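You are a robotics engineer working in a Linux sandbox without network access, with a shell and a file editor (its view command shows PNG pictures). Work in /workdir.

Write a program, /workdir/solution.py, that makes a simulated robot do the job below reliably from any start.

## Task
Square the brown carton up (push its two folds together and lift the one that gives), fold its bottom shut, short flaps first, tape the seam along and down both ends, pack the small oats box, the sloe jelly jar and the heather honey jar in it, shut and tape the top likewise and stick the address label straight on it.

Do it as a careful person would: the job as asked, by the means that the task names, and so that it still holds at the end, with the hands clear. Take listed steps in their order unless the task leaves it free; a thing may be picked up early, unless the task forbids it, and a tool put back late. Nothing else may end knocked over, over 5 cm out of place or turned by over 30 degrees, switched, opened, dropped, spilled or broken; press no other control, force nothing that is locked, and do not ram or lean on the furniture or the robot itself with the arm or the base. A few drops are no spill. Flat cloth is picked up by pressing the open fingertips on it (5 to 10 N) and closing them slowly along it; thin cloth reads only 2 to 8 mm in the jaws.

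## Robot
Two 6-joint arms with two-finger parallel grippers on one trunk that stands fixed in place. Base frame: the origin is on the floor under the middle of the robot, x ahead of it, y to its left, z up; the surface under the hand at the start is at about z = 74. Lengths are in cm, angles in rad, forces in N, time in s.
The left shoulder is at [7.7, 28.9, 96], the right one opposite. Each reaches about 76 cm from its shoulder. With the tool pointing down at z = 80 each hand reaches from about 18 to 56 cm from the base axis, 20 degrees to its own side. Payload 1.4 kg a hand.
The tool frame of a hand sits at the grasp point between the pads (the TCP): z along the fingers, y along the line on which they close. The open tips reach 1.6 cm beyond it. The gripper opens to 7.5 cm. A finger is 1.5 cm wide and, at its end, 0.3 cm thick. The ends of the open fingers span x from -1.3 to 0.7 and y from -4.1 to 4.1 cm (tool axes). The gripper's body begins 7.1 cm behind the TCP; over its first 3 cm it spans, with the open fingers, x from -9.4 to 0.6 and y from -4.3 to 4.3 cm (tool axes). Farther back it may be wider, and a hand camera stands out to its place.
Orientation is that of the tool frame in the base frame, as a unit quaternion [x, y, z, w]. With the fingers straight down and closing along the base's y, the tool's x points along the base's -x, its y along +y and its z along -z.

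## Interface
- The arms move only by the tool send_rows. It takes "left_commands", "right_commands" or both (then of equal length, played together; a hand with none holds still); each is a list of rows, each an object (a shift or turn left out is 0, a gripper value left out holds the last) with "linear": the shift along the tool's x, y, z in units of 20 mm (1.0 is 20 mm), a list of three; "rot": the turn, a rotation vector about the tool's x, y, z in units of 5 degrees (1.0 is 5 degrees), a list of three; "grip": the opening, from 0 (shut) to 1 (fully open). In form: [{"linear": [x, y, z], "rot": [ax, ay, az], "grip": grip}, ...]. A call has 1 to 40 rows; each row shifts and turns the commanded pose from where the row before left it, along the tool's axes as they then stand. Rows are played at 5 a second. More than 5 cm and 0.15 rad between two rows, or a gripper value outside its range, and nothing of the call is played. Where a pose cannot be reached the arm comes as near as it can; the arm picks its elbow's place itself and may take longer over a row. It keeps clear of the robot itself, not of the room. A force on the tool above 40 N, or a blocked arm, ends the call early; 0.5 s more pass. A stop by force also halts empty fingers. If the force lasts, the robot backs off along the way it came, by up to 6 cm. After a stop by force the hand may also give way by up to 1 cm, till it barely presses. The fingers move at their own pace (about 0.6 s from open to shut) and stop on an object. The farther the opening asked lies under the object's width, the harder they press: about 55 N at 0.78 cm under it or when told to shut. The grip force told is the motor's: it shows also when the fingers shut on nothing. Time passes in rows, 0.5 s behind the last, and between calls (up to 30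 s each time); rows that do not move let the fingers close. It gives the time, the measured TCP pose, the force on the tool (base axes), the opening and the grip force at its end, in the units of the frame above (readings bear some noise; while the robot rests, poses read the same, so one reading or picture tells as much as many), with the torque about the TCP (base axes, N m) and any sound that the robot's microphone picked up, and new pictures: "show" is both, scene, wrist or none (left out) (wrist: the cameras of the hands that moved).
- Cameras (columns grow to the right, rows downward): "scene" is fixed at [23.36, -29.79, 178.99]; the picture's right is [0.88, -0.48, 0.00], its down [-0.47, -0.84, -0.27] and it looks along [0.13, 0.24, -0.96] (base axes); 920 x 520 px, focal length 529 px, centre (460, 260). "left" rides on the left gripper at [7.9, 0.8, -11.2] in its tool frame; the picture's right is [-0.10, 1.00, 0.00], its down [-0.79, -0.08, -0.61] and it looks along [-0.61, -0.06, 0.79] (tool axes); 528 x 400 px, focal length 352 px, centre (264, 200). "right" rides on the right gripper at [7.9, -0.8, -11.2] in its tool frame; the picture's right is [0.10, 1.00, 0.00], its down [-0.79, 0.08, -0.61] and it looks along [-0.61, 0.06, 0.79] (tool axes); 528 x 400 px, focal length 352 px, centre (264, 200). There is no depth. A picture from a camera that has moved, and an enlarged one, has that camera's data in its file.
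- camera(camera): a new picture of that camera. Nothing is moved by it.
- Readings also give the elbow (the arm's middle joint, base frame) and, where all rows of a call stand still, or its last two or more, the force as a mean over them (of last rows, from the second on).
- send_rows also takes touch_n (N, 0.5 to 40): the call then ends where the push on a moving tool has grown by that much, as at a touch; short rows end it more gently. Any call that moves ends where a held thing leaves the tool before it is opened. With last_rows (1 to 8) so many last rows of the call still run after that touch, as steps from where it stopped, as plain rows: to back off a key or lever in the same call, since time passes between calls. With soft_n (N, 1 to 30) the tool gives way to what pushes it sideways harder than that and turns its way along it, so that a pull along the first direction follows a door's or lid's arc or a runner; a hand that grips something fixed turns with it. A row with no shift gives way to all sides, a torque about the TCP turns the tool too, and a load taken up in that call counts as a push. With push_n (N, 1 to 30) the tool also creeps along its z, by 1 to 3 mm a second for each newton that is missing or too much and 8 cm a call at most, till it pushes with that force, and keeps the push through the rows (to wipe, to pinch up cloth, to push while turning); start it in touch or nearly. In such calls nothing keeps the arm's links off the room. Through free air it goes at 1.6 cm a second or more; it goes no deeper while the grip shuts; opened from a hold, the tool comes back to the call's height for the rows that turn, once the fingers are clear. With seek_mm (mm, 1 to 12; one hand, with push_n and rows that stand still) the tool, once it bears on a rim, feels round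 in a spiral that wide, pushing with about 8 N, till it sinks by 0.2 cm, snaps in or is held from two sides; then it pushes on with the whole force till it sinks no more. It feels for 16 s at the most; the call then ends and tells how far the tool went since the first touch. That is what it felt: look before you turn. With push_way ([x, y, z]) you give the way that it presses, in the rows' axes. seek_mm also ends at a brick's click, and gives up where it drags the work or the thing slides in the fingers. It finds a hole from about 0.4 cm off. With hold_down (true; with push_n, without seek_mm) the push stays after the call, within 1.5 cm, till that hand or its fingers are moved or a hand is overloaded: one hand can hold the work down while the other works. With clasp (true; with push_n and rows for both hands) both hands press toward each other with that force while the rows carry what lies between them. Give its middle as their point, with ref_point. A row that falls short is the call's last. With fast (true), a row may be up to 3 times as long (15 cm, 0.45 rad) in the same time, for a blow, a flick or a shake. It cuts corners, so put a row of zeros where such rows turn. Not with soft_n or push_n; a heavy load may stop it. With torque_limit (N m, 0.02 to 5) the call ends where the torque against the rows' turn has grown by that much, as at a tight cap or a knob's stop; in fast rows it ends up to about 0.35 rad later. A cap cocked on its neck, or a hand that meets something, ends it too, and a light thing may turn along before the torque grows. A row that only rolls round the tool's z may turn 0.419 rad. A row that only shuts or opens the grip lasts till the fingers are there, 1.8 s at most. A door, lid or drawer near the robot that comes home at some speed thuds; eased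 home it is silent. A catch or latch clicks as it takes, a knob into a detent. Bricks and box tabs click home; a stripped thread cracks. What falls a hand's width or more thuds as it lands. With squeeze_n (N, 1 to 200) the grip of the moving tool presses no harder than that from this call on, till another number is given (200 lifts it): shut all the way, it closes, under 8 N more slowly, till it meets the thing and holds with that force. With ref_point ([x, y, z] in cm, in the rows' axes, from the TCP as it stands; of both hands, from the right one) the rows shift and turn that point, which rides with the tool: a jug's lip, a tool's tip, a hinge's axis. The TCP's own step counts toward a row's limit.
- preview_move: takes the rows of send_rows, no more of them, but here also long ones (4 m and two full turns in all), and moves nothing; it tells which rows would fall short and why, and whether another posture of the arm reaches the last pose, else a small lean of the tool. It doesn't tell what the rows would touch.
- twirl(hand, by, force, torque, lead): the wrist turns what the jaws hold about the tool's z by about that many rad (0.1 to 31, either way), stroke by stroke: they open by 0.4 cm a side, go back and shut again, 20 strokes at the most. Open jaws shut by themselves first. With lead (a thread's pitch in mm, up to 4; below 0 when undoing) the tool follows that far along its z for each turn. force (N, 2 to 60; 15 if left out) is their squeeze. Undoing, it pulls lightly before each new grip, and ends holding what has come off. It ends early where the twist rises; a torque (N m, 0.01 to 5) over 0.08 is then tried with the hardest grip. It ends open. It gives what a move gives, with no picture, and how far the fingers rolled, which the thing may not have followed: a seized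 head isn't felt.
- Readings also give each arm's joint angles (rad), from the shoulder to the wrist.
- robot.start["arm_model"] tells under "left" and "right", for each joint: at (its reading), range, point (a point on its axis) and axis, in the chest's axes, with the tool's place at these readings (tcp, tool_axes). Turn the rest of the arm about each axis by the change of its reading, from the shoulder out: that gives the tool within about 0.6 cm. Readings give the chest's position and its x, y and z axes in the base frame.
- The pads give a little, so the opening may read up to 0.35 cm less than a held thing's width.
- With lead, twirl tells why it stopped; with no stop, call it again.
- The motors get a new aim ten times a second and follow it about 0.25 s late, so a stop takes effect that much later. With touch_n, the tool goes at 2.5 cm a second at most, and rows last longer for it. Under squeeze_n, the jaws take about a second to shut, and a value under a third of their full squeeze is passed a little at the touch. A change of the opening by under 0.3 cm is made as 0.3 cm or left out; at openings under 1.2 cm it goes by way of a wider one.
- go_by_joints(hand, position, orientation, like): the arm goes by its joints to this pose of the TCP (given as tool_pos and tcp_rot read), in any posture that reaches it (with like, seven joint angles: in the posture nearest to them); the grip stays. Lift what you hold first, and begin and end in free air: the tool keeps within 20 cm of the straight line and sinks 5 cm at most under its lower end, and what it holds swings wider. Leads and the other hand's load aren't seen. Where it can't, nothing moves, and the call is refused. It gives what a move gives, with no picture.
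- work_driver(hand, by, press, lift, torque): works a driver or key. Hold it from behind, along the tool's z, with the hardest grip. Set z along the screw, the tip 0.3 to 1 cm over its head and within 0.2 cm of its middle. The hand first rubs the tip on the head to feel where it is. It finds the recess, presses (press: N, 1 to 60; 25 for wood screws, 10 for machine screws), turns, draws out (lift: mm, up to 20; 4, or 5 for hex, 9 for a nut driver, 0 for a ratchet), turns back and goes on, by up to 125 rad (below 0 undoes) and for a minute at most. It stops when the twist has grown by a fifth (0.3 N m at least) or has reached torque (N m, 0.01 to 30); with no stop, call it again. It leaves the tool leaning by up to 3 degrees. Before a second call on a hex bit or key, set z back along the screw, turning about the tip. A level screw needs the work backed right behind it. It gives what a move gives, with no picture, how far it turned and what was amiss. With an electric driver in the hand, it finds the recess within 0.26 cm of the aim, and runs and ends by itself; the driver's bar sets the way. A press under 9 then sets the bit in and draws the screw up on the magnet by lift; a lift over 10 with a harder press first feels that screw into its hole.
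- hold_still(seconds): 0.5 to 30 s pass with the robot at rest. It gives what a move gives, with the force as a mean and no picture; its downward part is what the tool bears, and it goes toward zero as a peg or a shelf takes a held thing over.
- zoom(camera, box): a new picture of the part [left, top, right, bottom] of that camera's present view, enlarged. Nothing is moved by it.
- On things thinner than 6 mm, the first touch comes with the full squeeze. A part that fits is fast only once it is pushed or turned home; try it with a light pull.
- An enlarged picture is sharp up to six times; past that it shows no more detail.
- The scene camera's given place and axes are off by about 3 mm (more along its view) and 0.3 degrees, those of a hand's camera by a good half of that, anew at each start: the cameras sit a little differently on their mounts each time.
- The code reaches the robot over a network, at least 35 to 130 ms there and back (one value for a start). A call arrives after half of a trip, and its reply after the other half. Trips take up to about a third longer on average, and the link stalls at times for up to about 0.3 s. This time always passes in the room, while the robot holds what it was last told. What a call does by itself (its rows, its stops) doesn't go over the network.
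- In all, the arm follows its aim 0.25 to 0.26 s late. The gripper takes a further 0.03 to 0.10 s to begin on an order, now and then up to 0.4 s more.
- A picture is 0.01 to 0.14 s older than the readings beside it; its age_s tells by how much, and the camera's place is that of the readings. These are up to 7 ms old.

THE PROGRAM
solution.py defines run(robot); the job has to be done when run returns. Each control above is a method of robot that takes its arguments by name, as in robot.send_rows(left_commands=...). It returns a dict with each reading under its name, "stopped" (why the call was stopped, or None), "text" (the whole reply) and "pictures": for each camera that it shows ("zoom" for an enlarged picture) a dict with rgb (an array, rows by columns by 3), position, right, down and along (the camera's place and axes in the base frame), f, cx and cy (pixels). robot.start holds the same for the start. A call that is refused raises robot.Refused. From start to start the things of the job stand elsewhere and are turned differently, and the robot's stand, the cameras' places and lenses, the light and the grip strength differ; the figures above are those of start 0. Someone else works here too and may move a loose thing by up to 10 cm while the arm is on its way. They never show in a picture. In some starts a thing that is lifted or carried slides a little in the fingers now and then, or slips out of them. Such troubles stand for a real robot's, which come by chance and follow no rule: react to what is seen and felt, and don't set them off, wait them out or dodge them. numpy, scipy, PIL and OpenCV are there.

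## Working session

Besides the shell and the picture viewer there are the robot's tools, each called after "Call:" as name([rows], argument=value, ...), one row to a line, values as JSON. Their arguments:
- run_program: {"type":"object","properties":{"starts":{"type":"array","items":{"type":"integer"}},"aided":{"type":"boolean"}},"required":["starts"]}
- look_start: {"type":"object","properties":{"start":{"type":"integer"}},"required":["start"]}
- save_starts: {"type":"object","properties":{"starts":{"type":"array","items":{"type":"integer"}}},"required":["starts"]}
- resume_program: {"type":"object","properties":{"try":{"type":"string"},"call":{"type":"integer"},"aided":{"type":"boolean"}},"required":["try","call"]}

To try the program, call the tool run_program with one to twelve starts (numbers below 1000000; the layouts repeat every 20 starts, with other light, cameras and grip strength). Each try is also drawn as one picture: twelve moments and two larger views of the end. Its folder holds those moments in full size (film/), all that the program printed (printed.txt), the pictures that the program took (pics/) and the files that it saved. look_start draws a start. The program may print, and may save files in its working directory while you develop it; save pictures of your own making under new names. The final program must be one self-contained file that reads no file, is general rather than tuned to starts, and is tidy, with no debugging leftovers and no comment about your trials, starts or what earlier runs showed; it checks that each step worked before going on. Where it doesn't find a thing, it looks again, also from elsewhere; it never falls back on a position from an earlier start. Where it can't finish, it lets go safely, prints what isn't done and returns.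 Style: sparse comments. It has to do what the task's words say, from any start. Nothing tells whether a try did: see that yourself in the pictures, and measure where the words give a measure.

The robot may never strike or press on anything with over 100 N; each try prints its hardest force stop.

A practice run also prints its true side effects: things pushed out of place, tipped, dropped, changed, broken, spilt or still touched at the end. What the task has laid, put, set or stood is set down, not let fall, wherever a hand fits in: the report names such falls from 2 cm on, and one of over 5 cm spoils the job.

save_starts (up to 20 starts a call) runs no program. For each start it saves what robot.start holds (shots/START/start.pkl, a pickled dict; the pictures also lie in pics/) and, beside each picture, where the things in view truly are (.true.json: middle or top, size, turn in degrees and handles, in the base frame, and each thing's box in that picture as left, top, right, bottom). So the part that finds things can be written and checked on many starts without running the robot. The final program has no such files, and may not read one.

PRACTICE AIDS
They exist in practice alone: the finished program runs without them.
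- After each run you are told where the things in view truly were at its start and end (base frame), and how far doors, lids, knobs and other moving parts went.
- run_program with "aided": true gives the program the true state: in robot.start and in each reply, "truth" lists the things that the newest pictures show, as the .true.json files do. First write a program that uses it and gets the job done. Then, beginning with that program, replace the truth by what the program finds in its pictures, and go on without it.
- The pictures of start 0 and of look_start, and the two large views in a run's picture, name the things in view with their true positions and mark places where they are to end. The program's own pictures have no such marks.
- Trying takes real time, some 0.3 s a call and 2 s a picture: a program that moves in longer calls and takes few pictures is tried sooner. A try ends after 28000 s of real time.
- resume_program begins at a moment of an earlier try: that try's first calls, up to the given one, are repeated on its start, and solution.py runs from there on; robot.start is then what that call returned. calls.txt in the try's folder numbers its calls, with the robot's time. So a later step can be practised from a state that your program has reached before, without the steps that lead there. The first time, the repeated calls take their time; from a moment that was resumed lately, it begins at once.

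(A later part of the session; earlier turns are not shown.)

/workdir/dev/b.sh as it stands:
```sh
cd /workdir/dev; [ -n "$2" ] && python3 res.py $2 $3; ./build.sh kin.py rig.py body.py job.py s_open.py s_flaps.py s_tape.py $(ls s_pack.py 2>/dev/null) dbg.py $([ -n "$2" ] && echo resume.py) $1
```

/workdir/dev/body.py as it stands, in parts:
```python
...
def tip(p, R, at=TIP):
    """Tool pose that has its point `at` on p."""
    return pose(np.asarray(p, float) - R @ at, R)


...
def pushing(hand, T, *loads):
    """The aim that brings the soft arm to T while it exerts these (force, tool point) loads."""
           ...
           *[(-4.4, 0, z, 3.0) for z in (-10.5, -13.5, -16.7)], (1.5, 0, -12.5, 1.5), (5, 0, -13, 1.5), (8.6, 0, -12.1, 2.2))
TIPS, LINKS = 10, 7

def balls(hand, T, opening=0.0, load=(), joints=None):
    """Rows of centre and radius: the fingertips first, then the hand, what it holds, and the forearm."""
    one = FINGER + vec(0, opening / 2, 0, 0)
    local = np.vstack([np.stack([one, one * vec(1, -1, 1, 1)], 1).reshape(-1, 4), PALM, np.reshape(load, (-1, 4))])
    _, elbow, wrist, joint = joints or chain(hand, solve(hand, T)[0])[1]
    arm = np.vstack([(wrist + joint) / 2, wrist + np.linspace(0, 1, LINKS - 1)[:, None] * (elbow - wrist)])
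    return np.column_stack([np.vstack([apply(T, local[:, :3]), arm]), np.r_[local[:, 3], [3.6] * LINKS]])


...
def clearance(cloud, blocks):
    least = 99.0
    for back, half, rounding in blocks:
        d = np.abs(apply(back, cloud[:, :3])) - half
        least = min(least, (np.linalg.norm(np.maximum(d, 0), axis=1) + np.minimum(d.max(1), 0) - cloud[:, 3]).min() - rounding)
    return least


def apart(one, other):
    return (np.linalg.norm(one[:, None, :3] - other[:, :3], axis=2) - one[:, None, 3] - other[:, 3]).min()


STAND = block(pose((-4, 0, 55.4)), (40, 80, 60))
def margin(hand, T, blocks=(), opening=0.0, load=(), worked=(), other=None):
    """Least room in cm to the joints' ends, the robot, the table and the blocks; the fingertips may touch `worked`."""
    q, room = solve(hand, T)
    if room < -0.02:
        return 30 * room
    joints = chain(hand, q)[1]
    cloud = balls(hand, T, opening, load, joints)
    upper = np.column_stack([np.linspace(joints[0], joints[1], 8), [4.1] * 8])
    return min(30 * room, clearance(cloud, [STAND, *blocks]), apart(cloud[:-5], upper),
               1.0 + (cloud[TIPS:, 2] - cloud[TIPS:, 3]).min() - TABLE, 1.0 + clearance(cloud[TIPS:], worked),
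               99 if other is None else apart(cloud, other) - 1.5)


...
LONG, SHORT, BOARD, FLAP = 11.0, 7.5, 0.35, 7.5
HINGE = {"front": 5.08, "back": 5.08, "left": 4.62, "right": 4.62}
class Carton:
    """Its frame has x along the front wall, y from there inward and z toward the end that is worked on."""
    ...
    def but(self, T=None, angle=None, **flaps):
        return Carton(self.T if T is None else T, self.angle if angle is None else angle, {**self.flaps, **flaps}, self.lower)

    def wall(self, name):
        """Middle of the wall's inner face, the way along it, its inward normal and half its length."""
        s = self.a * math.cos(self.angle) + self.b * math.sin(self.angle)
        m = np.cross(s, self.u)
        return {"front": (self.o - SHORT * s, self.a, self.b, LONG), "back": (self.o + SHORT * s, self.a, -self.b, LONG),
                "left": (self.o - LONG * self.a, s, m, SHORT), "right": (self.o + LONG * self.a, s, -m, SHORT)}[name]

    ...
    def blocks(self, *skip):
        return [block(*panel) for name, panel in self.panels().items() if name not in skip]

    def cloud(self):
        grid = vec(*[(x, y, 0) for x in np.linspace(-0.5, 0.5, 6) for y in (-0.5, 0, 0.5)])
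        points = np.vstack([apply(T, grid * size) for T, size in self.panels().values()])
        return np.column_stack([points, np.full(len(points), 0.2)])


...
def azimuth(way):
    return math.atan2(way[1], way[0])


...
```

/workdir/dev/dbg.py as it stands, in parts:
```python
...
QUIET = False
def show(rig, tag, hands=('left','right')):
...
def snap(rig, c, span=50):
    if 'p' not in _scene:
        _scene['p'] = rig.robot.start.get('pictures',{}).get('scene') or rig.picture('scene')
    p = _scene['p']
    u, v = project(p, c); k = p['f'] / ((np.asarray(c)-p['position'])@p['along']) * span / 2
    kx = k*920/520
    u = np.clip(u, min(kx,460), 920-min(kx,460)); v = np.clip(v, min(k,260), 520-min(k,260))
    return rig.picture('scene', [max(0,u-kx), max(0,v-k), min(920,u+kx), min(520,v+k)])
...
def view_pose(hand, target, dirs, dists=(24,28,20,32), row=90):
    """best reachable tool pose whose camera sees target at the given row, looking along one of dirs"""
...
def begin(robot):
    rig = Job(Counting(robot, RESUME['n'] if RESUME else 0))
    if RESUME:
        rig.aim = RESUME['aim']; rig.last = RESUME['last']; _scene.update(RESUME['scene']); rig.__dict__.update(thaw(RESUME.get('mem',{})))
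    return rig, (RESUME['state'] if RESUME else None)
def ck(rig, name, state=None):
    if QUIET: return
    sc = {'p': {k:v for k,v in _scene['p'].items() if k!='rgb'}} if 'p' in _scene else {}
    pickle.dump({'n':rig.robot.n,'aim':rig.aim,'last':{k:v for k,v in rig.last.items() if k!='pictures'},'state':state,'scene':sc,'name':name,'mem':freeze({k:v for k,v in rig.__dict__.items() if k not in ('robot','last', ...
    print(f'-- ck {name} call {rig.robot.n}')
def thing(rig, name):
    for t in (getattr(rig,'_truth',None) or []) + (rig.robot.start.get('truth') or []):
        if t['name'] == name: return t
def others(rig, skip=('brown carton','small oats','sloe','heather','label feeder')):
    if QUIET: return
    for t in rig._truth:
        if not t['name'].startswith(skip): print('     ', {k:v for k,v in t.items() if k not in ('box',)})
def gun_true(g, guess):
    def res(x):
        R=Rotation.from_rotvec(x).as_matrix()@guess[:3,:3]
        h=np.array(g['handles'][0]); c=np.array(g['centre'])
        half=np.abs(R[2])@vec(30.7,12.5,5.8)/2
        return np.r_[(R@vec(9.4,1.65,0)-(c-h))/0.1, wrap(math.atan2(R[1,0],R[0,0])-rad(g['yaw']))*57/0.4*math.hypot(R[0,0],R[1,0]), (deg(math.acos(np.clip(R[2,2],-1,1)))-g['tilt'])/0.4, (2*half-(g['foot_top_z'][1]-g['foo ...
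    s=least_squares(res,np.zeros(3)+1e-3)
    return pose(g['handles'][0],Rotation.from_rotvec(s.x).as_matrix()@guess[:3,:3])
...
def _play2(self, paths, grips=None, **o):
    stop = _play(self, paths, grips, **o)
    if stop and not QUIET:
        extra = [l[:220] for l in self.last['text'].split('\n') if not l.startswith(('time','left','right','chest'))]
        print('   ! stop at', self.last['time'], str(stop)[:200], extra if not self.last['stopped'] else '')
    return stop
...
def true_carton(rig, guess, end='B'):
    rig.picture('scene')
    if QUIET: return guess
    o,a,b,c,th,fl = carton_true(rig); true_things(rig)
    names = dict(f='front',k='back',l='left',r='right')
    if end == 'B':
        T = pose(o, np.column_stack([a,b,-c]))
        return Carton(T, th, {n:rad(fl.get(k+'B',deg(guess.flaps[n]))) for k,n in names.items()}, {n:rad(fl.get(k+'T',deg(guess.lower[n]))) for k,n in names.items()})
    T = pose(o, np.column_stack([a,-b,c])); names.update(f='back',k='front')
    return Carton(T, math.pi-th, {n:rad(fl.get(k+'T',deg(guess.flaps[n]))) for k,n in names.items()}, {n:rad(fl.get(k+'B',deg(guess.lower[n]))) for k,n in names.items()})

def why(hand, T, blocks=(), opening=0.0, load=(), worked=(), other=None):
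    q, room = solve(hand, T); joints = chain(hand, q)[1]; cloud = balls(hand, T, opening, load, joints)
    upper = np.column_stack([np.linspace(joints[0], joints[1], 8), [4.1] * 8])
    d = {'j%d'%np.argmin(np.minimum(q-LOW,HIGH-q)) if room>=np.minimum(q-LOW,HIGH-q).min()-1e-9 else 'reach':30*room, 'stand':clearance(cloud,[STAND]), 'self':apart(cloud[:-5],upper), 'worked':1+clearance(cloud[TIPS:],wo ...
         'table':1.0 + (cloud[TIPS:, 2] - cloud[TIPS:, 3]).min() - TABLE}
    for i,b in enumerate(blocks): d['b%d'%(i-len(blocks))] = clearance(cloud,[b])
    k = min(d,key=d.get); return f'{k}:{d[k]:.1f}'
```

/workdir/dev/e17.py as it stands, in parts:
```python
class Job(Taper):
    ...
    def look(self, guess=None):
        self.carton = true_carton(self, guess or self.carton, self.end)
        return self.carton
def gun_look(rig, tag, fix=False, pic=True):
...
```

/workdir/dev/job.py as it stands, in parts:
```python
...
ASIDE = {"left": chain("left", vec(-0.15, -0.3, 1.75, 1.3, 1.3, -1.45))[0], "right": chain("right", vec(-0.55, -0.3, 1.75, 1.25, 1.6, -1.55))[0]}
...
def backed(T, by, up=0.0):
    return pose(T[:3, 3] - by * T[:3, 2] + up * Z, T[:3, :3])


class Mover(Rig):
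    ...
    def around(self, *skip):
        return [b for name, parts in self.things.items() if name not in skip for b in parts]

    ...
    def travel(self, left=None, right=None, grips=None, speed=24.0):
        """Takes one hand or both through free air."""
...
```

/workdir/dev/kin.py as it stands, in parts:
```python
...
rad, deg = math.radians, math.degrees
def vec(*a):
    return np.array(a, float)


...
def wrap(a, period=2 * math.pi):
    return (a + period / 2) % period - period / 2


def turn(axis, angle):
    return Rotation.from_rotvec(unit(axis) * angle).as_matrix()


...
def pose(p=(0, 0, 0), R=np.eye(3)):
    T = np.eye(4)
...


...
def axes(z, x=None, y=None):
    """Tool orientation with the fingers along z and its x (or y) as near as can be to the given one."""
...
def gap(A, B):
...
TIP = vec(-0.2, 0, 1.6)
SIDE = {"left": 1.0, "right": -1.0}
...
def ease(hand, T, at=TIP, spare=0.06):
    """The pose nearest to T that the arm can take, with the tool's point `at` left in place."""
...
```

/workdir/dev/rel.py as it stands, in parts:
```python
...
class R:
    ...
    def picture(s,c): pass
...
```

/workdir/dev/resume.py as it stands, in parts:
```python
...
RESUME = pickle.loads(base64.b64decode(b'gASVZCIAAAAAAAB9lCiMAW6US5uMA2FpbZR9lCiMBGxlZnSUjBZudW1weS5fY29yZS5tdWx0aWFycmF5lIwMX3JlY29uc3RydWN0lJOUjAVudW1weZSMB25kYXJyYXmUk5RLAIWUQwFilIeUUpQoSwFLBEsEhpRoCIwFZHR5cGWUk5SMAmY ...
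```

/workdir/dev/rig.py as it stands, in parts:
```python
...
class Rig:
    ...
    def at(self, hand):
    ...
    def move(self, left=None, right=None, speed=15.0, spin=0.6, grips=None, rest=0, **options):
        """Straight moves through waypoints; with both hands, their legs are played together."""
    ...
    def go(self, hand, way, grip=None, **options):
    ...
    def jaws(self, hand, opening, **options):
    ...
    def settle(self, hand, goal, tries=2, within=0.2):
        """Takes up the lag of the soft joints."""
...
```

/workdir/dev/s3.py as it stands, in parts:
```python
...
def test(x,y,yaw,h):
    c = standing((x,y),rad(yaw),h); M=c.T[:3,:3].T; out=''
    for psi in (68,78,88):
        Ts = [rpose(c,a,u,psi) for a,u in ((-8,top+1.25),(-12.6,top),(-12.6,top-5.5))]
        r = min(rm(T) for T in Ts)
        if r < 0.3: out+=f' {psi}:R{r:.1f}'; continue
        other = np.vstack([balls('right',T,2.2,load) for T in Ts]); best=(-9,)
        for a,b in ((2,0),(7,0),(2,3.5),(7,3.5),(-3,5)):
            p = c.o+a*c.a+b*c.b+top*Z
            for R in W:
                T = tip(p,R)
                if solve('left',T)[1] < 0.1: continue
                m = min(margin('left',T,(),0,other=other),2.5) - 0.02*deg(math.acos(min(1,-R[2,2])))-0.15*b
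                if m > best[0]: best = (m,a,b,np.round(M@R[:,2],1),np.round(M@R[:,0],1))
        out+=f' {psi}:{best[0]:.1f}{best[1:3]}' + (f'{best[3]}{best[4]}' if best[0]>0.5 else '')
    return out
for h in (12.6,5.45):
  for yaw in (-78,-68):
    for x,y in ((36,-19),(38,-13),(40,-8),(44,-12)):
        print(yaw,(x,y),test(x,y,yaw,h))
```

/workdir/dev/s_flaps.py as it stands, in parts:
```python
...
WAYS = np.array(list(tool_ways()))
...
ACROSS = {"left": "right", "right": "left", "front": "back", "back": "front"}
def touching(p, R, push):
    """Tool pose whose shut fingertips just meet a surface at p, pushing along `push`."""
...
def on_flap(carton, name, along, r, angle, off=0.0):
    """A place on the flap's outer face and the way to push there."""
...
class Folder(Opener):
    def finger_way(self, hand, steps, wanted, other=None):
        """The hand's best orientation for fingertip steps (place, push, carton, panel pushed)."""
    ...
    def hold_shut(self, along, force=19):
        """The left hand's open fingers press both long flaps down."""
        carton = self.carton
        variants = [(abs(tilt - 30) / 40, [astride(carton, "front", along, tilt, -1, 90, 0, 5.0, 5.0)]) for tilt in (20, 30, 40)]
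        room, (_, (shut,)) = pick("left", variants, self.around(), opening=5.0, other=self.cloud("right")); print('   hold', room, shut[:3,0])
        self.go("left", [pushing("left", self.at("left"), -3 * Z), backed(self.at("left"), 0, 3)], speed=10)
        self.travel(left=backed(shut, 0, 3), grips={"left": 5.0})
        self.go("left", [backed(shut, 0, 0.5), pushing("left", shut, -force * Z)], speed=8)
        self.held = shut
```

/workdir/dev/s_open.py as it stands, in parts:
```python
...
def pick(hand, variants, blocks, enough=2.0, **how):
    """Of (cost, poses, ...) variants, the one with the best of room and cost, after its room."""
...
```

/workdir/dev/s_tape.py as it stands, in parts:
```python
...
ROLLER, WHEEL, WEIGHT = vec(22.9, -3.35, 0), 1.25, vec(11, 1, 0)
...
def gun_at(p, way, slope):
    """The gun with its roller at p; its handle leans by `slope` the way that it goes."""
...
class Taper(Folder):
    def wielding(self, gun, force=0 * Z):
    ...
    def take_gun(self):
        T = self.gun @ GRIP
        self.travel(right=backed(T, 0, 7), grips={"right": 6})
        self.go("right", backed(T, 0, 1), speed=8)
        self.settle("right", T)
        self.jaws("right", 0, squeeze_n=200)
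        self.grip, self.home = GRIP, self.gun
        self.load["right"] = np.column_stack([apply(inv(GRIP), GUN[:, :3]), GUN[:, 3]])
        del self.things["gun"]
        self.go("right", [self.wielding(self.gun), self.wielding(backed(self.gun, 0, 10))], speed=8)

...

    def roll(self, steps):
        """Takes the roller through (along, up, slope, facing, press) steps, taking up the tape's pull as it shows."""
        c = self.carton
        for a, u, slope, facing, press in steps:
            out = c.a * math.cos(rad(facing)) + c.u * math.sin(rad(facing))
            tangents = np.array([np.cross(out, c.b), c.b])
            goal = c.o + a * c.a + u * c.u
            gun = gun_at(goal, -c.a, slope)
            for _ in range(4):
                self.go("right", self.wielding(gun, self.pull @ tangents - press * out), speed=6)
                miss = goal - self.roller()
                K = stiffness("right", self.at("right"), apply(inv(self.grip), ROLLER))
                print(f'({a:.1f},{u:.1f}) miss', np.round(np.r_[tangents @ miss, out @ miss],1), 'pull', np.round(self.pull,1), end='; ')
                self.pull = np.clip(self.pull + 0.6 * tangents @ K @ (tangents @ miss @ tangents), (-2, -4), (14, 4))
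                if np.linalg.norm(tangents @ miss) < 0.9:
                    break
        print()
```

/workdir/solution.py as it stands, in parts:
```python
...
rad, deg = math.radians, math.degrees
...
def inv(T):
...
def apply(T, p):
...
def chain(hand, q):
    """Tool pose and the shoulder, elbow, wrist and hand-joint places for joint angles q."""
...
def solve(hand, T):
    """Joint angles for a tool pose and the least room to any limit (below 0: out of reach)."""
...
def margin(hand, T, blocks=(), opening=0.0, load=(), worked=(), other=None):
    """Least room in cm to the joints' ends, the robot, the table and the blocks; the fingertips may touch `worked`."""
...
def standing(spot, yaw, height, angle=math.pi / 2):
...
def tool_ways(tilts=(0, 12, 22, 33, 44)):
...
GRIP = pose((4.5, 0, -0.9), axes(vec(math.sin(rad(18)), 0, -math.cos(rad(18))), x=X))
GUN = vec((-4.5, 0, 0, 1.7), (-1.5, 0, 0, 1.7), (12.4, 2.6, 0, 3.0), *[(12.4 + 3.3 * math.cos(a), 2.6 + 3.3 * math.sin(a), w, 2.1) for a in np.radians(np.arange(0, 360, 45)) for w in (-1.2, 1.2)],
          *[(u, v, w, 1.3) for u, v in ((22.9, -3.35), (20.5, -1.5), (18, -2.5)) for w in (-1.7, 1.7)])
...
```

View /workdir/runs/059_start7/film.png

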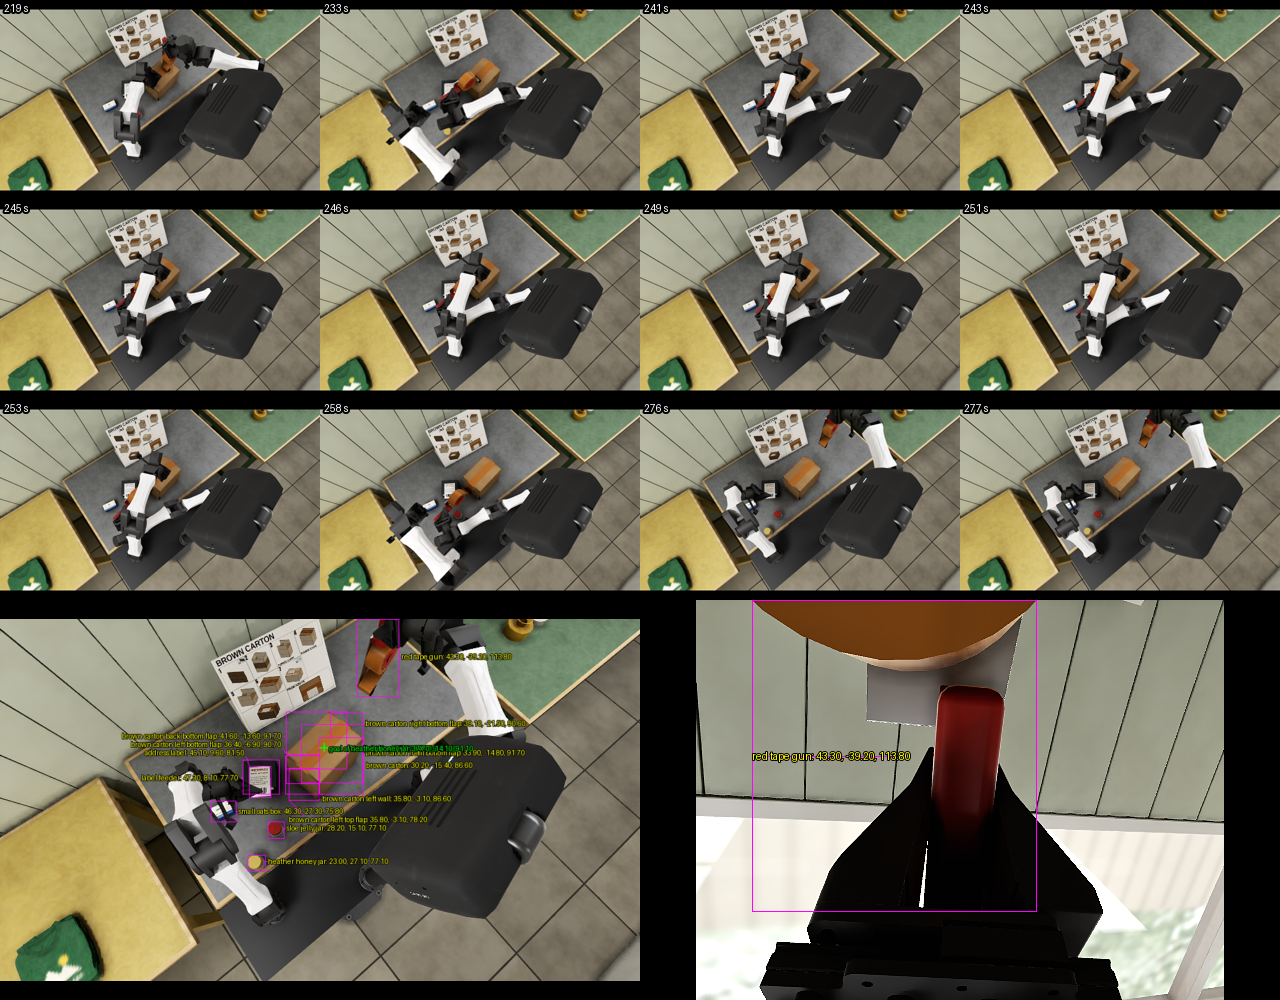

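```bash
cd /workdir/dev; python3 - <<'EOF'
s=open('body.py').read()
s=s.replace('''    _, elbow, wrist, joint = joints or chain(hand, solve(hand, T)[0])[1]
    arm = np.vstack([(wrist + joint) / 2, wrist + np.linspace(0, 1, LINKS - 1)[:, None] * (elbow - wrist)])
    return np.column_stack([np.vstack([apply(T, local[:, :3]), arm]), np.r_[local[:, 3], [3.6] * LINKS]])''','''    shoulder, elbow, wrist, joint = joints or chain(hand, solve(hand, T)[0])[1]
    arm = np.vstack([(wrist + joint) / 2, np.linspace(wrist, elbow, 6), np.linspace(elbow, shoulder, 7)])
    return np.column_stack([np.vstack([apply(T, local[:, :3]), arm]), np.r_[local[:, 3], [3.6] * 7, [4.1] * 6, 5.5]])''')
s=s.replace('TIPS, LINKS = 10, 7','TIPS, LINKS = 10, 14')
s=s.replace('''    upper = np.column_stack([np.linspace(joints[0], joints[1], 8), [4.1] * 8])
    return min(30 * room, clearance(cloud, [STAND, *blocks]), apart(cloud[:-5], upper),''','''    return min(30 * room, clearance(cloud[:-7], [STAND, *blocks]), apart(cloud[:-12], cloud[-7:]),''')
s=s.replace('and the forearm."""','and the arm."""')
open('body.py','w').write(s)
s=open('dbg.py').read()
s=s.replace("'stand':clearance(cloud,[STAND]), 'self':apart(cloud[:-5],upper)","'stand':clearance(cloud[:-7],[STAND]), 'self':apart(cloud[:-12],cloud[-7:])")
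open('dbg.py','w').write(s)
EOF
./b.sh e17.py; python3 - <<'EOF'
import sys,pickle; sys.path.insert(0,'/workdir')
from solution import *
L=pickle.load(open('/workdir/runs/059_start7/log.pkl','rb'))
load = np.column_stack([apply(inv(GRIP), GUN[:, :3]), GUN[:, 3]])
for l in L[1:12]:
    A,B=balls('left',l['left']),balls('right',l['right'],2.2,load)
    d=np.linalg.norm(A[:,None,:3]-B[:,:3],axis=2)-A[:,None,3]-B[:,3]; i,j=np.unravel_index(d.argmin(),d.shape)
    print(l['last']['time'],round(d.min(),1),i-len(A),j-len(B),A[i,:3],B[j,:3])
EOF
sed -i 's/for psi in (68,78,88)/for psi in (46,56,68)/; s/for yaw in (-78,-68)/for yaw in (-62,-52,-42,-32)/; s/((36,-19),(38,-13),(40,-8),(44,-12))/((38,-18),(40,-12),(45,-12))/' s3.py; python3 s3.py
```

```text
built
241.2 1.5 -5 -13 [ 12.08  22.28 111.76] [ 19.76  17.95 109.12]
241.2 1.5 -5 -13 [ 12.08  22.28 111.76] [ 19.76  17.95 109.12]
242.5 1.5 -5 -13 [ 12.08  22.29 111.77] [ 19.76  17.95 109.12]
243.6 1.5 -5 -13 [ 12.07  22.29 111.77] [ 19.76  17.95 109.12]
244.8 1.5 -5 -13 [ 12.08  22.28 111.76] [ 19.76  17.95 109.12]
246.0 1.5 -5 -13 [ 12.09  22.27 111.76] [ 19.81  18.62 108.41]
247.1 1.5 -5 -13 [ 12.09  22.27 111.76] [ 19.71  18.36 108.29]
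249.2 2.9 -4 -13 [ 10.87  23.81 107.82] [ 19.18  20.88 101.86]
250.6 3.6 -3 -13 [  9.66  25.35 103.88] [ 19.16  20.57 100.17]
250.6 3.6 -3 -13 [  9.66  25.35 103.88] [ 19.16  20.57 100.17]
250.6 3.6 -3 -13 [  9.66  25.35 103.88] [ 19.16  20.57 100.17]
-62 (38, -18)  46:-2.9(-3, 5) 56:-2.4(-3, 5) 68:-1.3(-3, 5)
-62 (40, -12)  46:-5.0(-3, 5) 56:-3.5(-3, 5) 68:-1.5(2, 0)
-62 (45, -12)  46:-5.4(-3, 5) 56:-4.4(2, 0) 68:-1.9(2, 0)
-52 (38, -18)  46:-1.4(2, 3.5) 56:0.3(2, 3.5) 68:0.8(2, 3.5)[ 0.5 -0.4 -0.8][ 0.2 -0.8  0.6]
-52 (40, -12)  46:-1.4(2, 3.5) 56:-1.6(-3, 5) 68:-1.1(-3, 5)
-52 (45, -12)  46:-2.4(2, 3.5) 56:-3.3(-3, 5) 68:-1.4(-3, 5)
-42 (38, -18)  46:-0.2(-3, 5) 56:0.4(2, 3.5) 68:1.2(2, 3.5)[ 0.4 -0.5 -0.8][ 0.1 -0.8  0.6]
-42 (40, -12)  46:1.7(7, 0)[ 0.4 -0.5 -0.8][ 0.1 -0.8  0.6] 56:1.7(7, 0)[ 0.4 -0.5 -0.8][ 0.1 -0.8  0.6] 68:1.6(2, 0)[ 0.3 -0.3 -0.9][ 0.1 -0.9  0.4]
-42 (45, -12)  46:-0.2(-3, 5) 56:0.4(2, 3.5) 68:0.8(2, 3.5)[ 0.4 -0.5 -0.8][ 0.1 -0.8  0.6]
-32 (38, -18)  46:0.9(2, 3.5)[ 0.3 -0.5 -0.8][-0.4  0.6 -0.6] 56:1.4(2, 3.5)[ 0.2 -0.4 -0.9][-0.  -0.9  0.4] 68:1.7(7, 0)[ 0.6 -0.1 -0.8][-0.4 -0.9 -0.2]
-32 (40, -12)  46:1.7(7, 0)[ 0.3 -0.5 -0.8][-0.1 -0.8  0.6] 56:1.9(2, 0)[ 0.2 -0.4 -0.9][-0.  -0.9  0.4] 68:1.9(2, 0)[ 0.2 -0.4 -0.9][-0.  -0.9  0.4]
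-32 (45, -12)  46:0.5(-3, 5)[ 0.3 -0.5 -0.8][-0.9 -0.1 -0.3] 56:1.2(7, 3.5)[ 0.6 -0.1 -0.8][-0.  -1.   0.2] 68:1.6(2, 0)[ 0.3 -0.5 -0.8][-0.1 -0.8  0.6]
-62 (38, -18)  46:-2.3(-3, 5) 56:-0.9(2, 3.5) 68:R0.1
-62 (40, -12)  46:-2.5(-3, 5) 56:-0.3(2, 0) 68:R0.3
-62 (45, -12)  46:-4.5(-3, 5) 56:-1.4(2, 0) 68:-0.2(2, 0)
-52 (38, -18)  46:0.7(2, 3.5)[ 0.4 -0.3 -0.9][ 0.3 -0.9  0.4] 56:1.0(2, 3.5)[ 0.4 -0.3 -0.9][ 0.3 -0.9  0.4] 68:R0.1
-52 (40, -12)  46:-1.0(2, 0) 56:-0.2(2, 3.5) 68:R0.1
-52 (45, -12)  46:-1.9(-3, 5) 56:-1.1(-3, 5) 68:0.2(-3, 5)
-42 (38, -18)  46:1.7(7, 0)[ 0.4 -0.5 -0.8][ 0.1 -0.8  0.6] 56:1.7(7, 0)[ 0.4 -0.5 -0.8][ 0.1 -0.8  0.6] 68:R0.1
-42 (40, -12)  46:1.7(7, 0)[ 0.4 -0.5 -0.8][ 0.1 -0.8  0.6] 56:1.7(7, 0)[ 0.4 -0.5 -0.8][ 0.1 -0.8  0.6] 68:R0.1
-42 (45, -12)  46:0.0(2, 0) 56:0.4(2, 3.5) 68:1.4(2, 0)[ 0.3 -0.3 -0.9][ 0.1 -0.9  0.4]
-32 (38, -18)  46:1.7(7, 0)[ 0.3 -0.5 -0.8][-0.1 -0.8  0.6] 56:1.9(2, 0)[ 0.2 -0.4 -0.9][-0.  -0.9  0.4] 68:R0.1
-32 (40, -12)  46:1.7(7, 0)[ 0.3 -0.5 -0.8][-0.1 -0.8  0.6] 56:2.2(2, 0)[ 0.1 -0.2 -1. ][ 0.  -1.   0.2] 68:R0.1
-32 (45, -12)  46:1.4(7, 3.5)[ 0.5 -0.1 -0.9][ 0.  -1.   0.1] 56:1.9(2, 0)[ 0.2 -0.4 -0.9][-0.  -0.9  0.4] 68:1.9(2, 0)[ 0.2 -0.4 -0.9][-0.  -0.9  0.4]
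```

```bash
cd /workdir/dev; cat >> s_flaps.py <<'EOF'

    def slew(self, yaw, along=-7):
        """The right hand pushes the carton round about the place where the left one holds it."""
        carton = self.carton
        pivot, by = carton.o + along * carton.a, wrap(yaw - azimuth(carton.a))
        turned = lambda s: pose(pivot) @ pose(R=turn(Z, s * by)) @ pose(-pivot)
        step = lambda s, off=0.0: (*on_flap(carton.but(turned(s) @ carton.T), "front", 8, -2.5, 0, off), carton.but(turned(s) @ carton.T), "front")
        R = self.finger_way("right", [step(0), step(1)], axes(0.6 * carton.b - Z, x=-carton.b), self.cloud("left"))
        finger = lambda s, off=0.0: touching(step(s, off)[0], R, step(s)[1])
        self.travel(right=finger(0, 3), grips={"right": 0})
        self.go("right", finger(0), speed=6)
        parts = np.linspace(0, 1, 6)
        self.move(left=[pushing("left", turned(s) @ self.held, -17 * Z) for s in parts],
                  right=[pushing("right", finger(s), 3.5 * step(s)[1]) for s in parts], speed=5)
        self.held = turned(1) @ self.held
        self.move(left=pushing("left", self.held, -19 * Z), right=finger(1, 4), speed=8)
        self.carton = step(1)[2]
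EOF
sed -n '1,/^def run/p' e16.py | head -n -1 > e17.py; cat >> e17.py <<'EOF'
def run(robot):
    rig, st = begin(robot); at = RESUME['name']
    top = HINGE['front']+BOARD; PSI=54
    def run_(steps):
        rig.go('right',[rig.wielding(gun_at(c.o+a*c.a+u*c.u,-c.a,psi), fa*c.a+fu*c.u) for a,u,psi,fa,fu in steps], speed=4)
    if at=='held':
        rig.slew(rad(-38)); c=rig.look(); print(c.T[:3,:3].T@(apply(rig.at('left'),TIP)-c.o)); ck(rig,'slewed')
        if min(c.flaps['front'],c.flaps['back'])<1.4: return
        rig.take_gun(); c=rig.look()
        rig.travel(right=rig.wielding(gun_at(c.o+16*c.a,-c.a,-8))); c=gun_look(rig,'start',True,False); ck(rig,'gun')
        run_([(14.5,0,-8,0,0)]); gun_look(rig,'near',True,False)
        run_([(12.6,0,-8,-5,0)]); gun_look(rig,'press',pic=False)
        run_([(12.6,top-0.3,-8,-5,0.5)]); gun_look(rig,'up',pic=False)
        run_([(12.6,top+1.6,-8,-1.5,0.5),(11.3,top+1.6,-6,-1,-0.5),(10,top+1.25,-3,-1,-5)]); gun_look(rig,'corner',pic=False)
        run_([(5,top+1.25,12,-1,-6)]); gun_look(rig,'top',True,False); ck(rig,'ontop')
    c = rig.carton
    rig.go('left', [pushing('left', rig.held, -5*Z), backed(rig.held,0,3)], speed=8)
    rig.travel(left=ASIDE['left'])
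    run_([(0,top+1.25,30,-1,-6),(-8,top+1.25,PSI,-1,-6)]); gun_look(rig,'top',True,False)
    other = np.vstack([rig.cloud('right',gun_at(c.o+a*c.a+u*c.u,-c.a,PSI)@rig.grip) for a,u in ((-8,top+1.25),(-12.6,top),(-12.6,top-5.5))])
    room,(_,(H,)) = pick('left',[(1.2*math.acos(min(1,-R[2,2]))+0.3*abs(R[:,0]@c.b+1)+a/10,[tip(c.o+a*c.a+top*Z,R)]) for R in turn(Z,azimuth(c.a))@WAYS for a in (2,6)],rig.around(),other=other,enough=3)
    print('hold',room,c.T[:3,:3].T@H[:3,2],c.T[:3,:3].T@H[:3,0])
    rig.travel(left=backed(H,0,3),grips={'left':0}); rig.go('left',[backed(H,0,0.5),pushing('left',H,-20*Z)],speed=8); gun_look(rig,'held',pic=False); ck(rig,'edge')
    for a,u,fa,fu in ((-10.5,top+1.25,-1,-6),(-11.9,top+1.1,-0.5,-5),(-12.6,top+0.3,1,-3),(-12.6,top-1,4,-2),(-12.6,top-3,5,-2),(-12.6,top-5.5,5,-2)):
        run_([(a,u,PSI,fa,fu)]); gun_look(rig,f'down {a} {u-top:.1f}',False,False)
    ck(rig,'down')
    run_([(-12.6,top-5.5,PSI,1,0),(-16,top-5.5,PSI,0,0)]); gun_look(rig,'off',False,False); show(rig,'')
    rig.go('left', [pushing('left', H, -5*Z), backed(H,0,3)], speed=8)
    rig.travel(left=ASIDE['left']); rig.look()
    rig.travel(right=rig.wielding(gun_at(c.o+8*c.a-22*c.b+12*Z,-c.a,0))); show(rig,''); rig.travel(left=view_pose('left', c.o-11*c.a, [c.a-0.3*Z+0.4*c.b,c.a-0.6*Z], (30,34), row=80)); gun_look(rig,'away'); rig.picture('left'); ck(rig,'taped')
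EOF
./b.sh e17.py 53 held
```

```text
053_start7 call 113
built
```

Call:
resume_program(try="053_start7", call=113, aided=true)

```text
start 7: the program ran to its end; ended at 275 s after 53 calls; force stops 0; side effects: parcel gun is still touched; picture: runs/060_start7/film.png
truly, at the start (base frame, cm): brown carton middle [38.3, -16.7, 74.2], turned -110.0 degrees; small oats box middle [46.3, 27.3, 75.8], turned 80.0 degrees; brown carton inside top [34.1, -15.2, 81.8], turned -110.0 degrees; sloe jelly jar middle [28.2, 15.1, 77.1], turned -118.0 degrees; heather honey jar middle [23.0, 27.1, 77.1], turned 69.0 degrees; address label middle [45.1, 9.6, 81.5], turned -124.0 degrees; brown carton left bottom flap middle [31.5, -10.5, 74.8], turned to 0.0 degrees (shut 90.0, open 0.0); brown carton front bottom flap middle [29.9, -13.7, 74.2], turned to 0.0 degrees (shut 90.0, open 0.0); brown carton left wall middle [39.5, -13.4, 74.8], turned to 2.0 degrees (shut 90.0, open 0.0); label feeder middle [47.3, 8.1, 77.7], turned -124.0 degrees; brown carton back bottom flap middle [24.8, -27.8, 75.1], turned to 0.0 degrees (shut 90.0, open 0.0); brown carton back wall middle [33.2, -30.8, 75.1], turned to 178.0 degrees (shut 90.0, open 0.0); brown carton left top flap middle [47.5, -16.3, 74.8], turned to 0.0 degrees (shut 90.0, open 0.0); brown carton front top flap middle [46.6, -19.7, 74.2], turned to 0.0 degrees (shut 90.0, open 0.0); brown carton back top flap middle [41.6, -33.8, 75.1], turned to 0.0 degrees (shut 90.0, open 0.0)
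truly, at the end (base frame, cm): brown carton middle [37.6, -16.5, 86.6], turned -44.0 degrees; small oats box middle [46.3, 27.3, 75.8], turned 80.0 degrees; brown carton inside top [43.0, -11.0, 91.1], turned -44.0 degrees; sloe jelly jar middle [28.2, 15.1, 77.1], turned -118.0 degrees; heather honey jar middle [23.0, 27.1, 77.1], turned 69.0 degrees; address label middle [45.1, 9.6, 81.5], turned -124.0 degrees; red tape gun middle [37.1, -37.1, 111.3], turned -50.0 degrees; brown carton left wall middle [35.0, -3.3, 86.6], turned to 89.5 degrees (shut 90.0, open 0.0); brown carton left bottom flap middle [37.7, -5.9, 90.7], turned to 98.7 degrees (shut 90.0, open 0.0); brown carton left top flap middle [34.9, -3.2, 78.2], turned to -1.2 degrees (shut 90.0, open 0.0); brown carton front bottom flap middle [40.3, -13.8, 91.7], turned to 90.8 degrees (shut 90.0, open 0.0); brown carton back bottom flap middle [45.7, -8.3, 91.7], turned to 90.8 degrees (shut 90.0, open 0.0); brown carton back wall middle [48.4, -5.6, 86.6], turned to 90.5 degrees (shut 90.0, open 0.0); label feeder middle [47.3, 8.1, 77.7], turned -124.0 degrees; brown carton front top flap middle [37.7, -16.5, 77.8], turned to 1.6 degrees (shut 90.0, open 0.0); brown carton right bottom flap middle [48.4, -16.2, 90.7], turned to 99.6 degrees (shut 90.0, open 0.0)
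truly, parts that move: brown carton left bottom flap turns from 90 (shut) to 0 (open) degrees: 0 at the start, 0 to 99.8 on the way, 98.7 at the end; brown carton front bottom flap turns from 90 (shut) to 0 (open) degrees: 0 at the start, -3.1 to 90.9 on the way, 90.8 at the end; brown carton left wall turns from 90 (shut) to 0 (open) degrees: 2 at the start, 2 to 90.9 on the way, 89.5 at the end; brown carton back bottom flap turns from 90 (shut) to 0 (open) degrees: 0 at the start, 0 to 90.9 on the way, 90.8 at the end; brown carton back wall turns from 90 (shut) to 0 (open) degrees: 178 at the start, 89.1 to 178 on the way, 90.5 at the end; brown carton left top flap turns from 90 (shut) to 0 (open) degrees: 0 at the start, -1.3 to 0 on the way, -1.2 at the end; brown carton front top flap turns from 90 (shut) to 0 (open) degrees: 0 at the start, -0.2 to 5.1 on the way, 1.6 at the end; brown carton back top flap turns from 90 (shut) to 0 (open) degrees: 0 at the start, -1.1 to 4.3 on the way, -0.6 at the end
.01] F [ 9.  3. -3.] []
  o [ 43.  -11.1] -44   up roller [12.8 -0.5  4.8] read-true [-0.6  0.1  0.2] psi -9 axis [-0.   -1.   -0.01] F [ 2.  0. -7.] []
  o [ 43.  -11.1] -44   corner roller [ 9.2 -0.7  7.1] read-true [-0.   0.1 -0.1] psi -6 axis [ 0.05 -1.   -0.01] F [4. 2. 3.] []
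  o [ 43.  -11.1] -44   top roller [ 4.6 -0.1  7. ] read-true [ 0.  -0.4 -0.5] psi 10 axis [-0.02 -1.   -0.01] F [3. 2. 3.] []
-- ck ontop call 137
  o [ 43.1 -11. ] -44   top roller [-8.7 -0.4  6.9] read-true [0.9 0.6 0.2] psi 50 axis [-0.05 -1.   -0.03] F [ 1. -2.  3.] []
hold -0.43288594477300424 [ 0.38 -0.39 -0.84] [ 0.39 -0.75  0.53]
   ! tight way 0.5 ('left', 'other:-0.5')
   ! stop at 247.1 out of reach []
  o [ 43.1 -11. ] -44   held roller [-8.7 -0.4  6.9] read-true [-0.2 -0.  -0. ] psi 50 axis [-0.05 -1.   -0.03] F [ 2. -0.  2.] []
-- ck edge call 144
   ! stop at 248.3 out of reach []
  o [ 43.1 -11. ] -44   down -10.5 1.2 roller [-8.7 -0.4  6.9] read-true [-0.2 -0.  -0. ] psi 50 axis [-0.05 -1.   -0.03] F [ 1. -1.  2.] []
   ! stop at 249.4 out of reach []
  o [ 43.1 -11. ] -44   down -11.9 1.1 roller [-8.7 -0.4  6.9] read-true [-0.2 -0.  -0. ] psi 50 axis [-0.05 -1.   -0.03] F [ 2. -0.  2.] []
   ! stop at 250.5 out of reach []
  o [ 43.1 -11. ] -44   down -12.6 0.3 roller [-8.7 -0.4  6.9] read-true [-0.2 -0.  -0. ] psi 50 axis [-0.05 -1.   -0.03] F [ 2. -2.  2.] []
   ! stop at 251.6 out of reach []
  o [ 43.1 -11. ] -44   down -12.6 -1.0 roller [-8.7 -0.4  6.9] read-true [-0.2 -0.  -0. ] psi 50 axis [-0.05 -1.   -0.03] F [ 1. -1.  3.] []
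  o [ 43.1 -11. ] -44   down -12.6 -3.0 roller [-7.  -3.1  6.7] read-true [-0.1  0.4  0.1] psi 63 axis [-0.13 -0.99  0.02] F [ 1. -0.  2.] []
  o [ 43.1 -11. ] -44   down -12.6 -5.5 roller [-5.8 -3.6  6.7] read-true [-0.3  0.7 -0.3] psi 67 axis [-0.14 -0.99  0.02] F [-2.  1.  6.] []
-- ck down call 156
  o [ 43.1 -11. ] -44   off roller [-10.4  -1.9   6.7] read-true [-0.5  0.6 -0.3] psi 66 axis [-0.08 -1.    0.  ] F [3. 0. 5.] []
[258.0]  | l [ 44.5 -11.7  96. ] e[ 0.1  0.1 -0.2] r1.2 F[ 0 -1  1] w0.00 | r [ 25.8   7.5 103.6] e[ 1.5 -2.1  1.6] r11.6 F[ 2 -2  5] w2.18
   o[ 43.  -11.1  86.6] yaw-44  th89.5 fB=91 kB=91 lB=99 rB=100
[272.1]  | l [ 32.8  33.7 106.1] e[ 0.4 -0.  -1. ] r0.5 F[1 0 2] w0.00 | r [ 37.2 -34.4 116.6] e[-0.1 -1.2 -1.2] r4.5 F[-1  2 -4] w2.18 // heard: snap
  o [ 43.  -11.1] -44   away roller [  9.7 -22.8  10.9] read-true [-1.3  0.8  1.4] psi 4 axis [-0.02 -1.    0.  ] F [-0.  0. -4.] []
-- ck taped call 166
```

```bash
cd /workdir/dev; cat > s3.py <<'EOF'
import sys; sys.path.insert(0,'/workdir')
from solution import *
load = np.column_stack([apply(inv(GRIP), GUN[:, :3]), GUN[:, 3]])
top = 5.43
def rpose(c,a,u,psi): return gun_at(c.o+a*c.a+u*c.u,-c.a,psi)@GRIP
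def rm(T): return margin('right',T,(),2.2,load)
W = np.array([R for R in tool_ways((0,15,28,40))])
def test(x,y,yaw,h):
    c = standing((x,y),rad(yaw),h); M=c.T[:3,:3].T
    out='s%.0f'%max(min(rm(rpose(c,a,u,psi)) for a,u in ((15,top-5.5),(12.6,top+1.2))) for psi in (-8,))
    for psi in (52,):
        Ts = [rpose(c,a,u,psi) for a,u in ((-8,top+1.25),(-12.6,top),(-14.6,top-5.5))]
        r = min(rm(T) for T in Ts)
        out+=f' R{r:.0f}'
        if r < 0: continue
        other = np.vstack([balls('right',T,2.2,load) for T in Ts]); best=(-9,)
        for a,b in ((2,0),(6,0),(3,3.5)):
            p = c.o+a*c.a+b*c.b+top*Z
            for R in turn(Z,rad(yaw))@W:
                T = tip(p,R)
                if solve('left',T)[1] < 0.15: continue
                m = apart(balls('left',T),other) - 0.03*deg(math.acos(min(1,-R[2,2])))-0.15*b
                if m > best[0]: best = (m,a,b,np.round(M@R[:,2],1),np.round(M@R[:,0],1))
        out+=f' L{best[0]:.1f}'
    return out
for h in (12.6,5.45):
  for yaw in (-45,-35,-25,-15):
    print(h,yaw,*[f'{x},{y}: {test(x,y,yaw,h)} |' for x,y in ((36,-20),(36,-12),(36,-4),(41,-20),(41,-12),(41,-4))])
EOF
time python3 s3.py
```

```text
12.6 -45 36,-20: s12 R6 L0.5 | 36,-12: s12 R6 L2.8 | 36,-4: s12 R6 L-0.8 | 41,-20: s12 R10 L-1.9 | 41,-12: s12 R10 L0.2 | 41,-4: s12 R10 L-0.8 |
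12.6 -35 36,-20: s11 R4 L2.8 | 36,-12: s12 R5 L5.7 | 36,-4: s12 R5 L5.1 | 41,-20: s8 R6 L-0.6 | 41,-12: s12 R9 L3.3 | 41,-4: s12 R9 L2.4 |
12.6 -25 36,-20: s5 R-0 | 36,-12: s12 R4 L7.4 | 36,-4: s12 R4 L8.8 | 41,-20: s-5 R3 L-0.1 | 41,-12: s4 R7 L5.7 | 41,-4: s8 R8 L5.7 |
12.6 -15 36,-20: s-9 R-2 | 36,-12: s4 R3 L7.6 | 36,-4: s8 R4 L9.1 | 41,-20: s-19 R1 L2.6 | 41,-12: s-8 R4 L3.6 | 41,-4: s-4 R7 L8.9 |
5.45 -45 36,-20: s5 R3 L2.8 | 36,-12: s5 R3 L3.3 | 36,-4: s5 R3 L-0.0 | 41,-20: s5 R3 L-1.1 | 41,-12: s5 R3 L1.8 | 41,-4: s5 R3 L0.4 |
5.45 -35 36,-20: s5 R1 L3.3 | 36,-12: s5 R1 L5.7 | 36,-4: s5 R1 L4.9 | 41,-20: s5 R2 L0.5 | 41,-12: s5 R3 L5.4 | 41,-4: s5 R3 L2.8 |
5.45 -25 36,-20: s5 R-0 | 36,-12: s5 R0 L8.9 | 36,-4: s5 R0 L9.1 | 41,-20: s5 R-3 | 41,-12: s5 R3 L5.7 | 41,-4: s5 R3 L7.4 |
5.45 -15 36,-20: s2 R-4 | 36,-12: s5 R-1 | 36,-4: s5 R0 L9.2 | 41,-20: s-8 R-8 | 41,-12: s3 R-2 | 41,-4: s5 R3 L9.1 |
real	0m9.184s
user	0m7.673s
sys	0m0.977s
```

```bash
cd /workdir/dev; python3 - <<'EOF'
s=open('s_flaps.py').read()
s=s[:s.index('\n    def slew')]
open('s_flaps.py','w').write(s)
s=open('dbg.py').read()
i,j=s.index("    names = dict(f='front'"),s.index("def why(")
s=s[:i]+'''    cands=[]
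    for end,other,u in (('B','T',-c),('T','B',c)):
        for sa in (1,-1):
            bb=np.cross(u,sa*a); sb=np.sign(bb@b)
            names=dict(zip('lr',('left','right')[::sa])); names.update(zip('fk',('front','back')[::int(sb)]))
            T=pose(o,np.column_stack([sa*a,bb,u]))
            cands.append(Carton(T, th if sa*sb>0 else math.pi-th, {n:rad(fl.get(k+end,deg(guess.flaps[n]))) for k,n in names.items()}, {n:rad(fl.get(k+other,deg(guess.lower[n]))) for k,n in names.items()}))
    return min(cands,key=lambda k:gap(k.T,guess.T)[1])

'''+s[j:]
s+='''
class Job(Turner):
    def look(self, guess=None):
        self.carton = true_carton(self, guess or self.carton)
        return self.carton
    def sight_gun(self, tag='', fix=True):
        import io,contextlib
        if QUIET: return
        with contextlib.redirect_stdout(io.StringIO()): c = self.look()
        g = thing(self,'red tape gun'); T = gun_true(g, self.at('right')@inv(self.grip))
        M = c.T[:3,:3].T; r = M@(apply(T,ROLLER)-c.o); m = M@(apply(self.at('right')@inv(GRIP),ROLLER)-c.o)
        print('  ', tag, 'o',np.round(c.o[:2],1),round(deg(azimuth(c.a))),'roller', np.round(r,1), 'nominal-true', np.round(m-r,1), 'psi %.0f' % deg(math.atan2(T[:3,0]@c.a, -T[2,0])), 'w', np.round(M@T[:3,2],2))
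        if fix: self.grip = inv(T)@self.at('right')
'''
s=s.replace('''    if stop and not QUIET:''','''    if not QUIET and 'heard' in self.last['text']: print('   ~', self.last['time'], [l for l in self.last['text'].split('\\n') if 'heard' in l])
    if stop and not QUIET:''')
open('dbg.py','w').write(s)
s=open('s_tape.py').read()
s=s[:s.index('    def roll(self')].replace("self.grip, self.home = GRIP, self.gun","self.grip, self.home = GRIP, self.at(\"right\")").replace('del self.things["gun"]','self.cradle = self.things.pop("gun")')
s+='''    def put_gun(self):
        self.grip = GRIP
        gun = self.home @ inv(GRIP)
        self.travel(right=self.wielding(backed(gun, 0, 9)))
        self.go("right", [self.wielding(backed(gun, 0, 2.5)), self.wielding(gun)], speed=5)
        self.go("right", self.home, speed=3)
        self.settle("right", self.home, tries=1)
        self.jaws("right", 6)
        self.load["right"], self.things["gun"] = (), self.cradle
        self.go("right", ease("right", backed(self.aim["right"], 0, 7)), speed=10)

    def roll(self, *steps):
        """Takes the roller through (along, up, slope, force along, force up) steps."""
        c = self.carton
        self.go("right", [self.wielding(gun_at(c.o + a * c.a + u * c.u, -c.a, slope), fa * c.a + fu * c.u) for a, u, slope, fa, fu in steps], speed=4)

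    def stroke(self):
        """Tapes up the right end and along the seam, while the left hand holds the carton till the tape does."""
        c, top, end = self.carton, HINGE["front"] + BOARD + WHEEL, LONG + BOARD + WHEEL
        low = top - WHEEL - 5.8
        self.travel(right=self.wielding(gun_at(c.o + (end + 4) * c.a + low * c.u, -c.a, -8))); self.sight_gun('start')
        self.roll((end + 2, low, -8, 0, 0)); self.sight_gun('near')
        self.roll((end, low, -8, -5, 0), (end, top - 1.5, -8, -5, 0.5)); self.sight_gun('up', False)
        self.roll((end, top + 0.35, -8, -1.5, 0.5), (end - 1.3, top + 0.35, -6, -1, -0.5), (10, top, -3, -1, -5), (4, top, 5, -1, -6)); self.sight_gun('top')
        self.go("left", [pushing("left", self.held, -5 * Z), backed(self.held, 0, 3)], speed=8)
        self.travel(left=ASIDE["left"])
        self.roll((-3, top, 5, -1, -6), (-9.3, top, 5, -1, -6)); self.sight_gun('end')
        for slope in (-15, -30, -42, -52, -60):
            self.roll((-9.3, top, slope, 0, -5)); self.sight_gun('cut')
        self.roll((-9.3, top, -55, 0, 0), (-9.3, top + 5, -40, 0, 0)); self.sight_gun('off')


# ---------------------------------------------------------------- turning the carton

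def spinning_hands(carton, spot, by, blocks):
    """Two fingertips that turn the carton from opposite walls as they take it to the spot."""
    states = [carton.but(pose(carton.o + s * (vec(*spot[:2], carton.o[2]) - carton.o), turn(Z, s * by) @ carton.T[:3, :3])) for s in np.linspace(0, 1, 7)]
    plans = []
    for walls in itertools.permutations(HINGE, 2):
        if ACROSS[walls[0]] != walls[1]:
            continue
        rooms, ways = [], {}
        for hand, name in zip(SIDE, walls):
            variants = []
            for roll, tilt, lean in itertools.product((1, -1), (0.25, 0.5), (0, 0.45, -0.45)):
                way = []
                for c in states:
                    middle, _, inward, half = c.wall(name)
                    along = np.cross(inward, Z)
                    p = middle + math.copysign(half - 2, by) * along + 2.8 * Z - BOARD * inward
                    way.append((touching(p, axes(tilt * inward + lean * along - Z, x=roll * along), inward), inward))
                cramped = max(0, 1.2 - margin(hand, way[0][0], worked=carton.blocks()))
                variants.append((tilt + abs(lean) + cramped, [T for T, _ in way[::2]], way))
            room, (cost, _, ways[hand]) = pick(hand, variants, blocks)
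            rooms.append(room - cost)
        rooms += [apart(balls("left", A), balls("right", B)) - 3.5 for (A, _), (B, _) in zip(*ways.values())]
        plans.append((min(rooms), ways, states[-1]))
    return max(plans, key=lambda plan: plan[0])


class Turner(Taper):
    def spin(self, spot, by):
        room, ways, after = spinning_hands(self.carton, spot, by, self.around()); print('   spin', room)
        off = lambda T, inward, up=0: ease(hand, pose(up * Z - 2 * inward) @ T)
        self.travel(**{h: ease(h, pose(4 * Z - 2 * way[0][1]) @ way[0][0]) for h, way in ways.items()}, grips={"left": 0, "right": 0})
        self.move(**{h: [pose(-2 * way[0][1]) @ way[0][0]] + [pushing(h, T, 0.8 * inward) for T, inward in way] for h, way in ways.items()}, speed=8)
        self.move(**{h: [ease(h, pose(up * Z - 2.5 * way[-1][1]) @ way[-1][0]) for up in (0, 5)] for h, way in ways.items()}, speed=10)
        self.look(after)
'''
s=s.replace("        off = lambda T, inward, up=0: ease(hand, pose(up * Z - 2 * inward) @ T)\n","")
open('s_tape.py','w').write(s)
s=open('s_flaps.py').read()
s=s.replace('''        self.go("left", [pushing("left", self.at("left"), -3 * Z), backed(self.at("left"), 0, 3)], speed=10)
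        self.travel(left=backed(shut''','''        self.travel(left=backed(shut''')
s+='''
    def lift_off(self, hand):
        self.go(hand, [pushing(hand, self.at(hand), -3 * Z), ease(hand, backed(self.at(hand), 0, 4))], speed=10)
'''
open('s_flaps.py','w').write(s)
EOF
cat > e18.py <<'EOF'
def run(robot):
    rig, st = begin(robot); at = RESUME['name']
    if at=='held':
        rig.take_gun(); rig.stroke(); ck(rig,'cut'); rig.put_gun(); rig.look(); others(rig); ck(rig,'put')
        for k in range(2):
            rig.spin((38,-13), rad(90) if k==0 else wrap(rad(105)-azimuth(rig.carton.a)))
        rig.look(rig.carton.but(rig.carton.T@pose(R=turn(Z,math.pi)))); ck(rig,'spun')
        rig.hold_shut(-7); rig.take_gun(); rig.stroke(); rig.put_gun(); rig.look(); others(rig); ck(rig,'taped'); snap(rig,rig.carton.o,40)
EOF
./b.sh e18.py 53 held; python3 mock.py 7 | tail
```

```text
053_start7 call 113
built
   spin -4.4352751559493075
   spin -11.09016030957422
MOCK call 30 left room 0.01 [ 0.9   0.41  1.56  1.13  1.12 -2.04] [28.  -4.1 92. ]
MOCK call 30 right room 0.02 [ 0.43  1.04  0.57  1.43  1.09 -0.93] [49.  -5.2 90.6]
   hold -0.3347550158055028 [-0.24  0.91 -0.34]
   ! tight way 0.9 ('left', 'other:-7.2')
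   ! tight way 0.5 ('right', 'other:0.3')
mock time 152 calls 60
```

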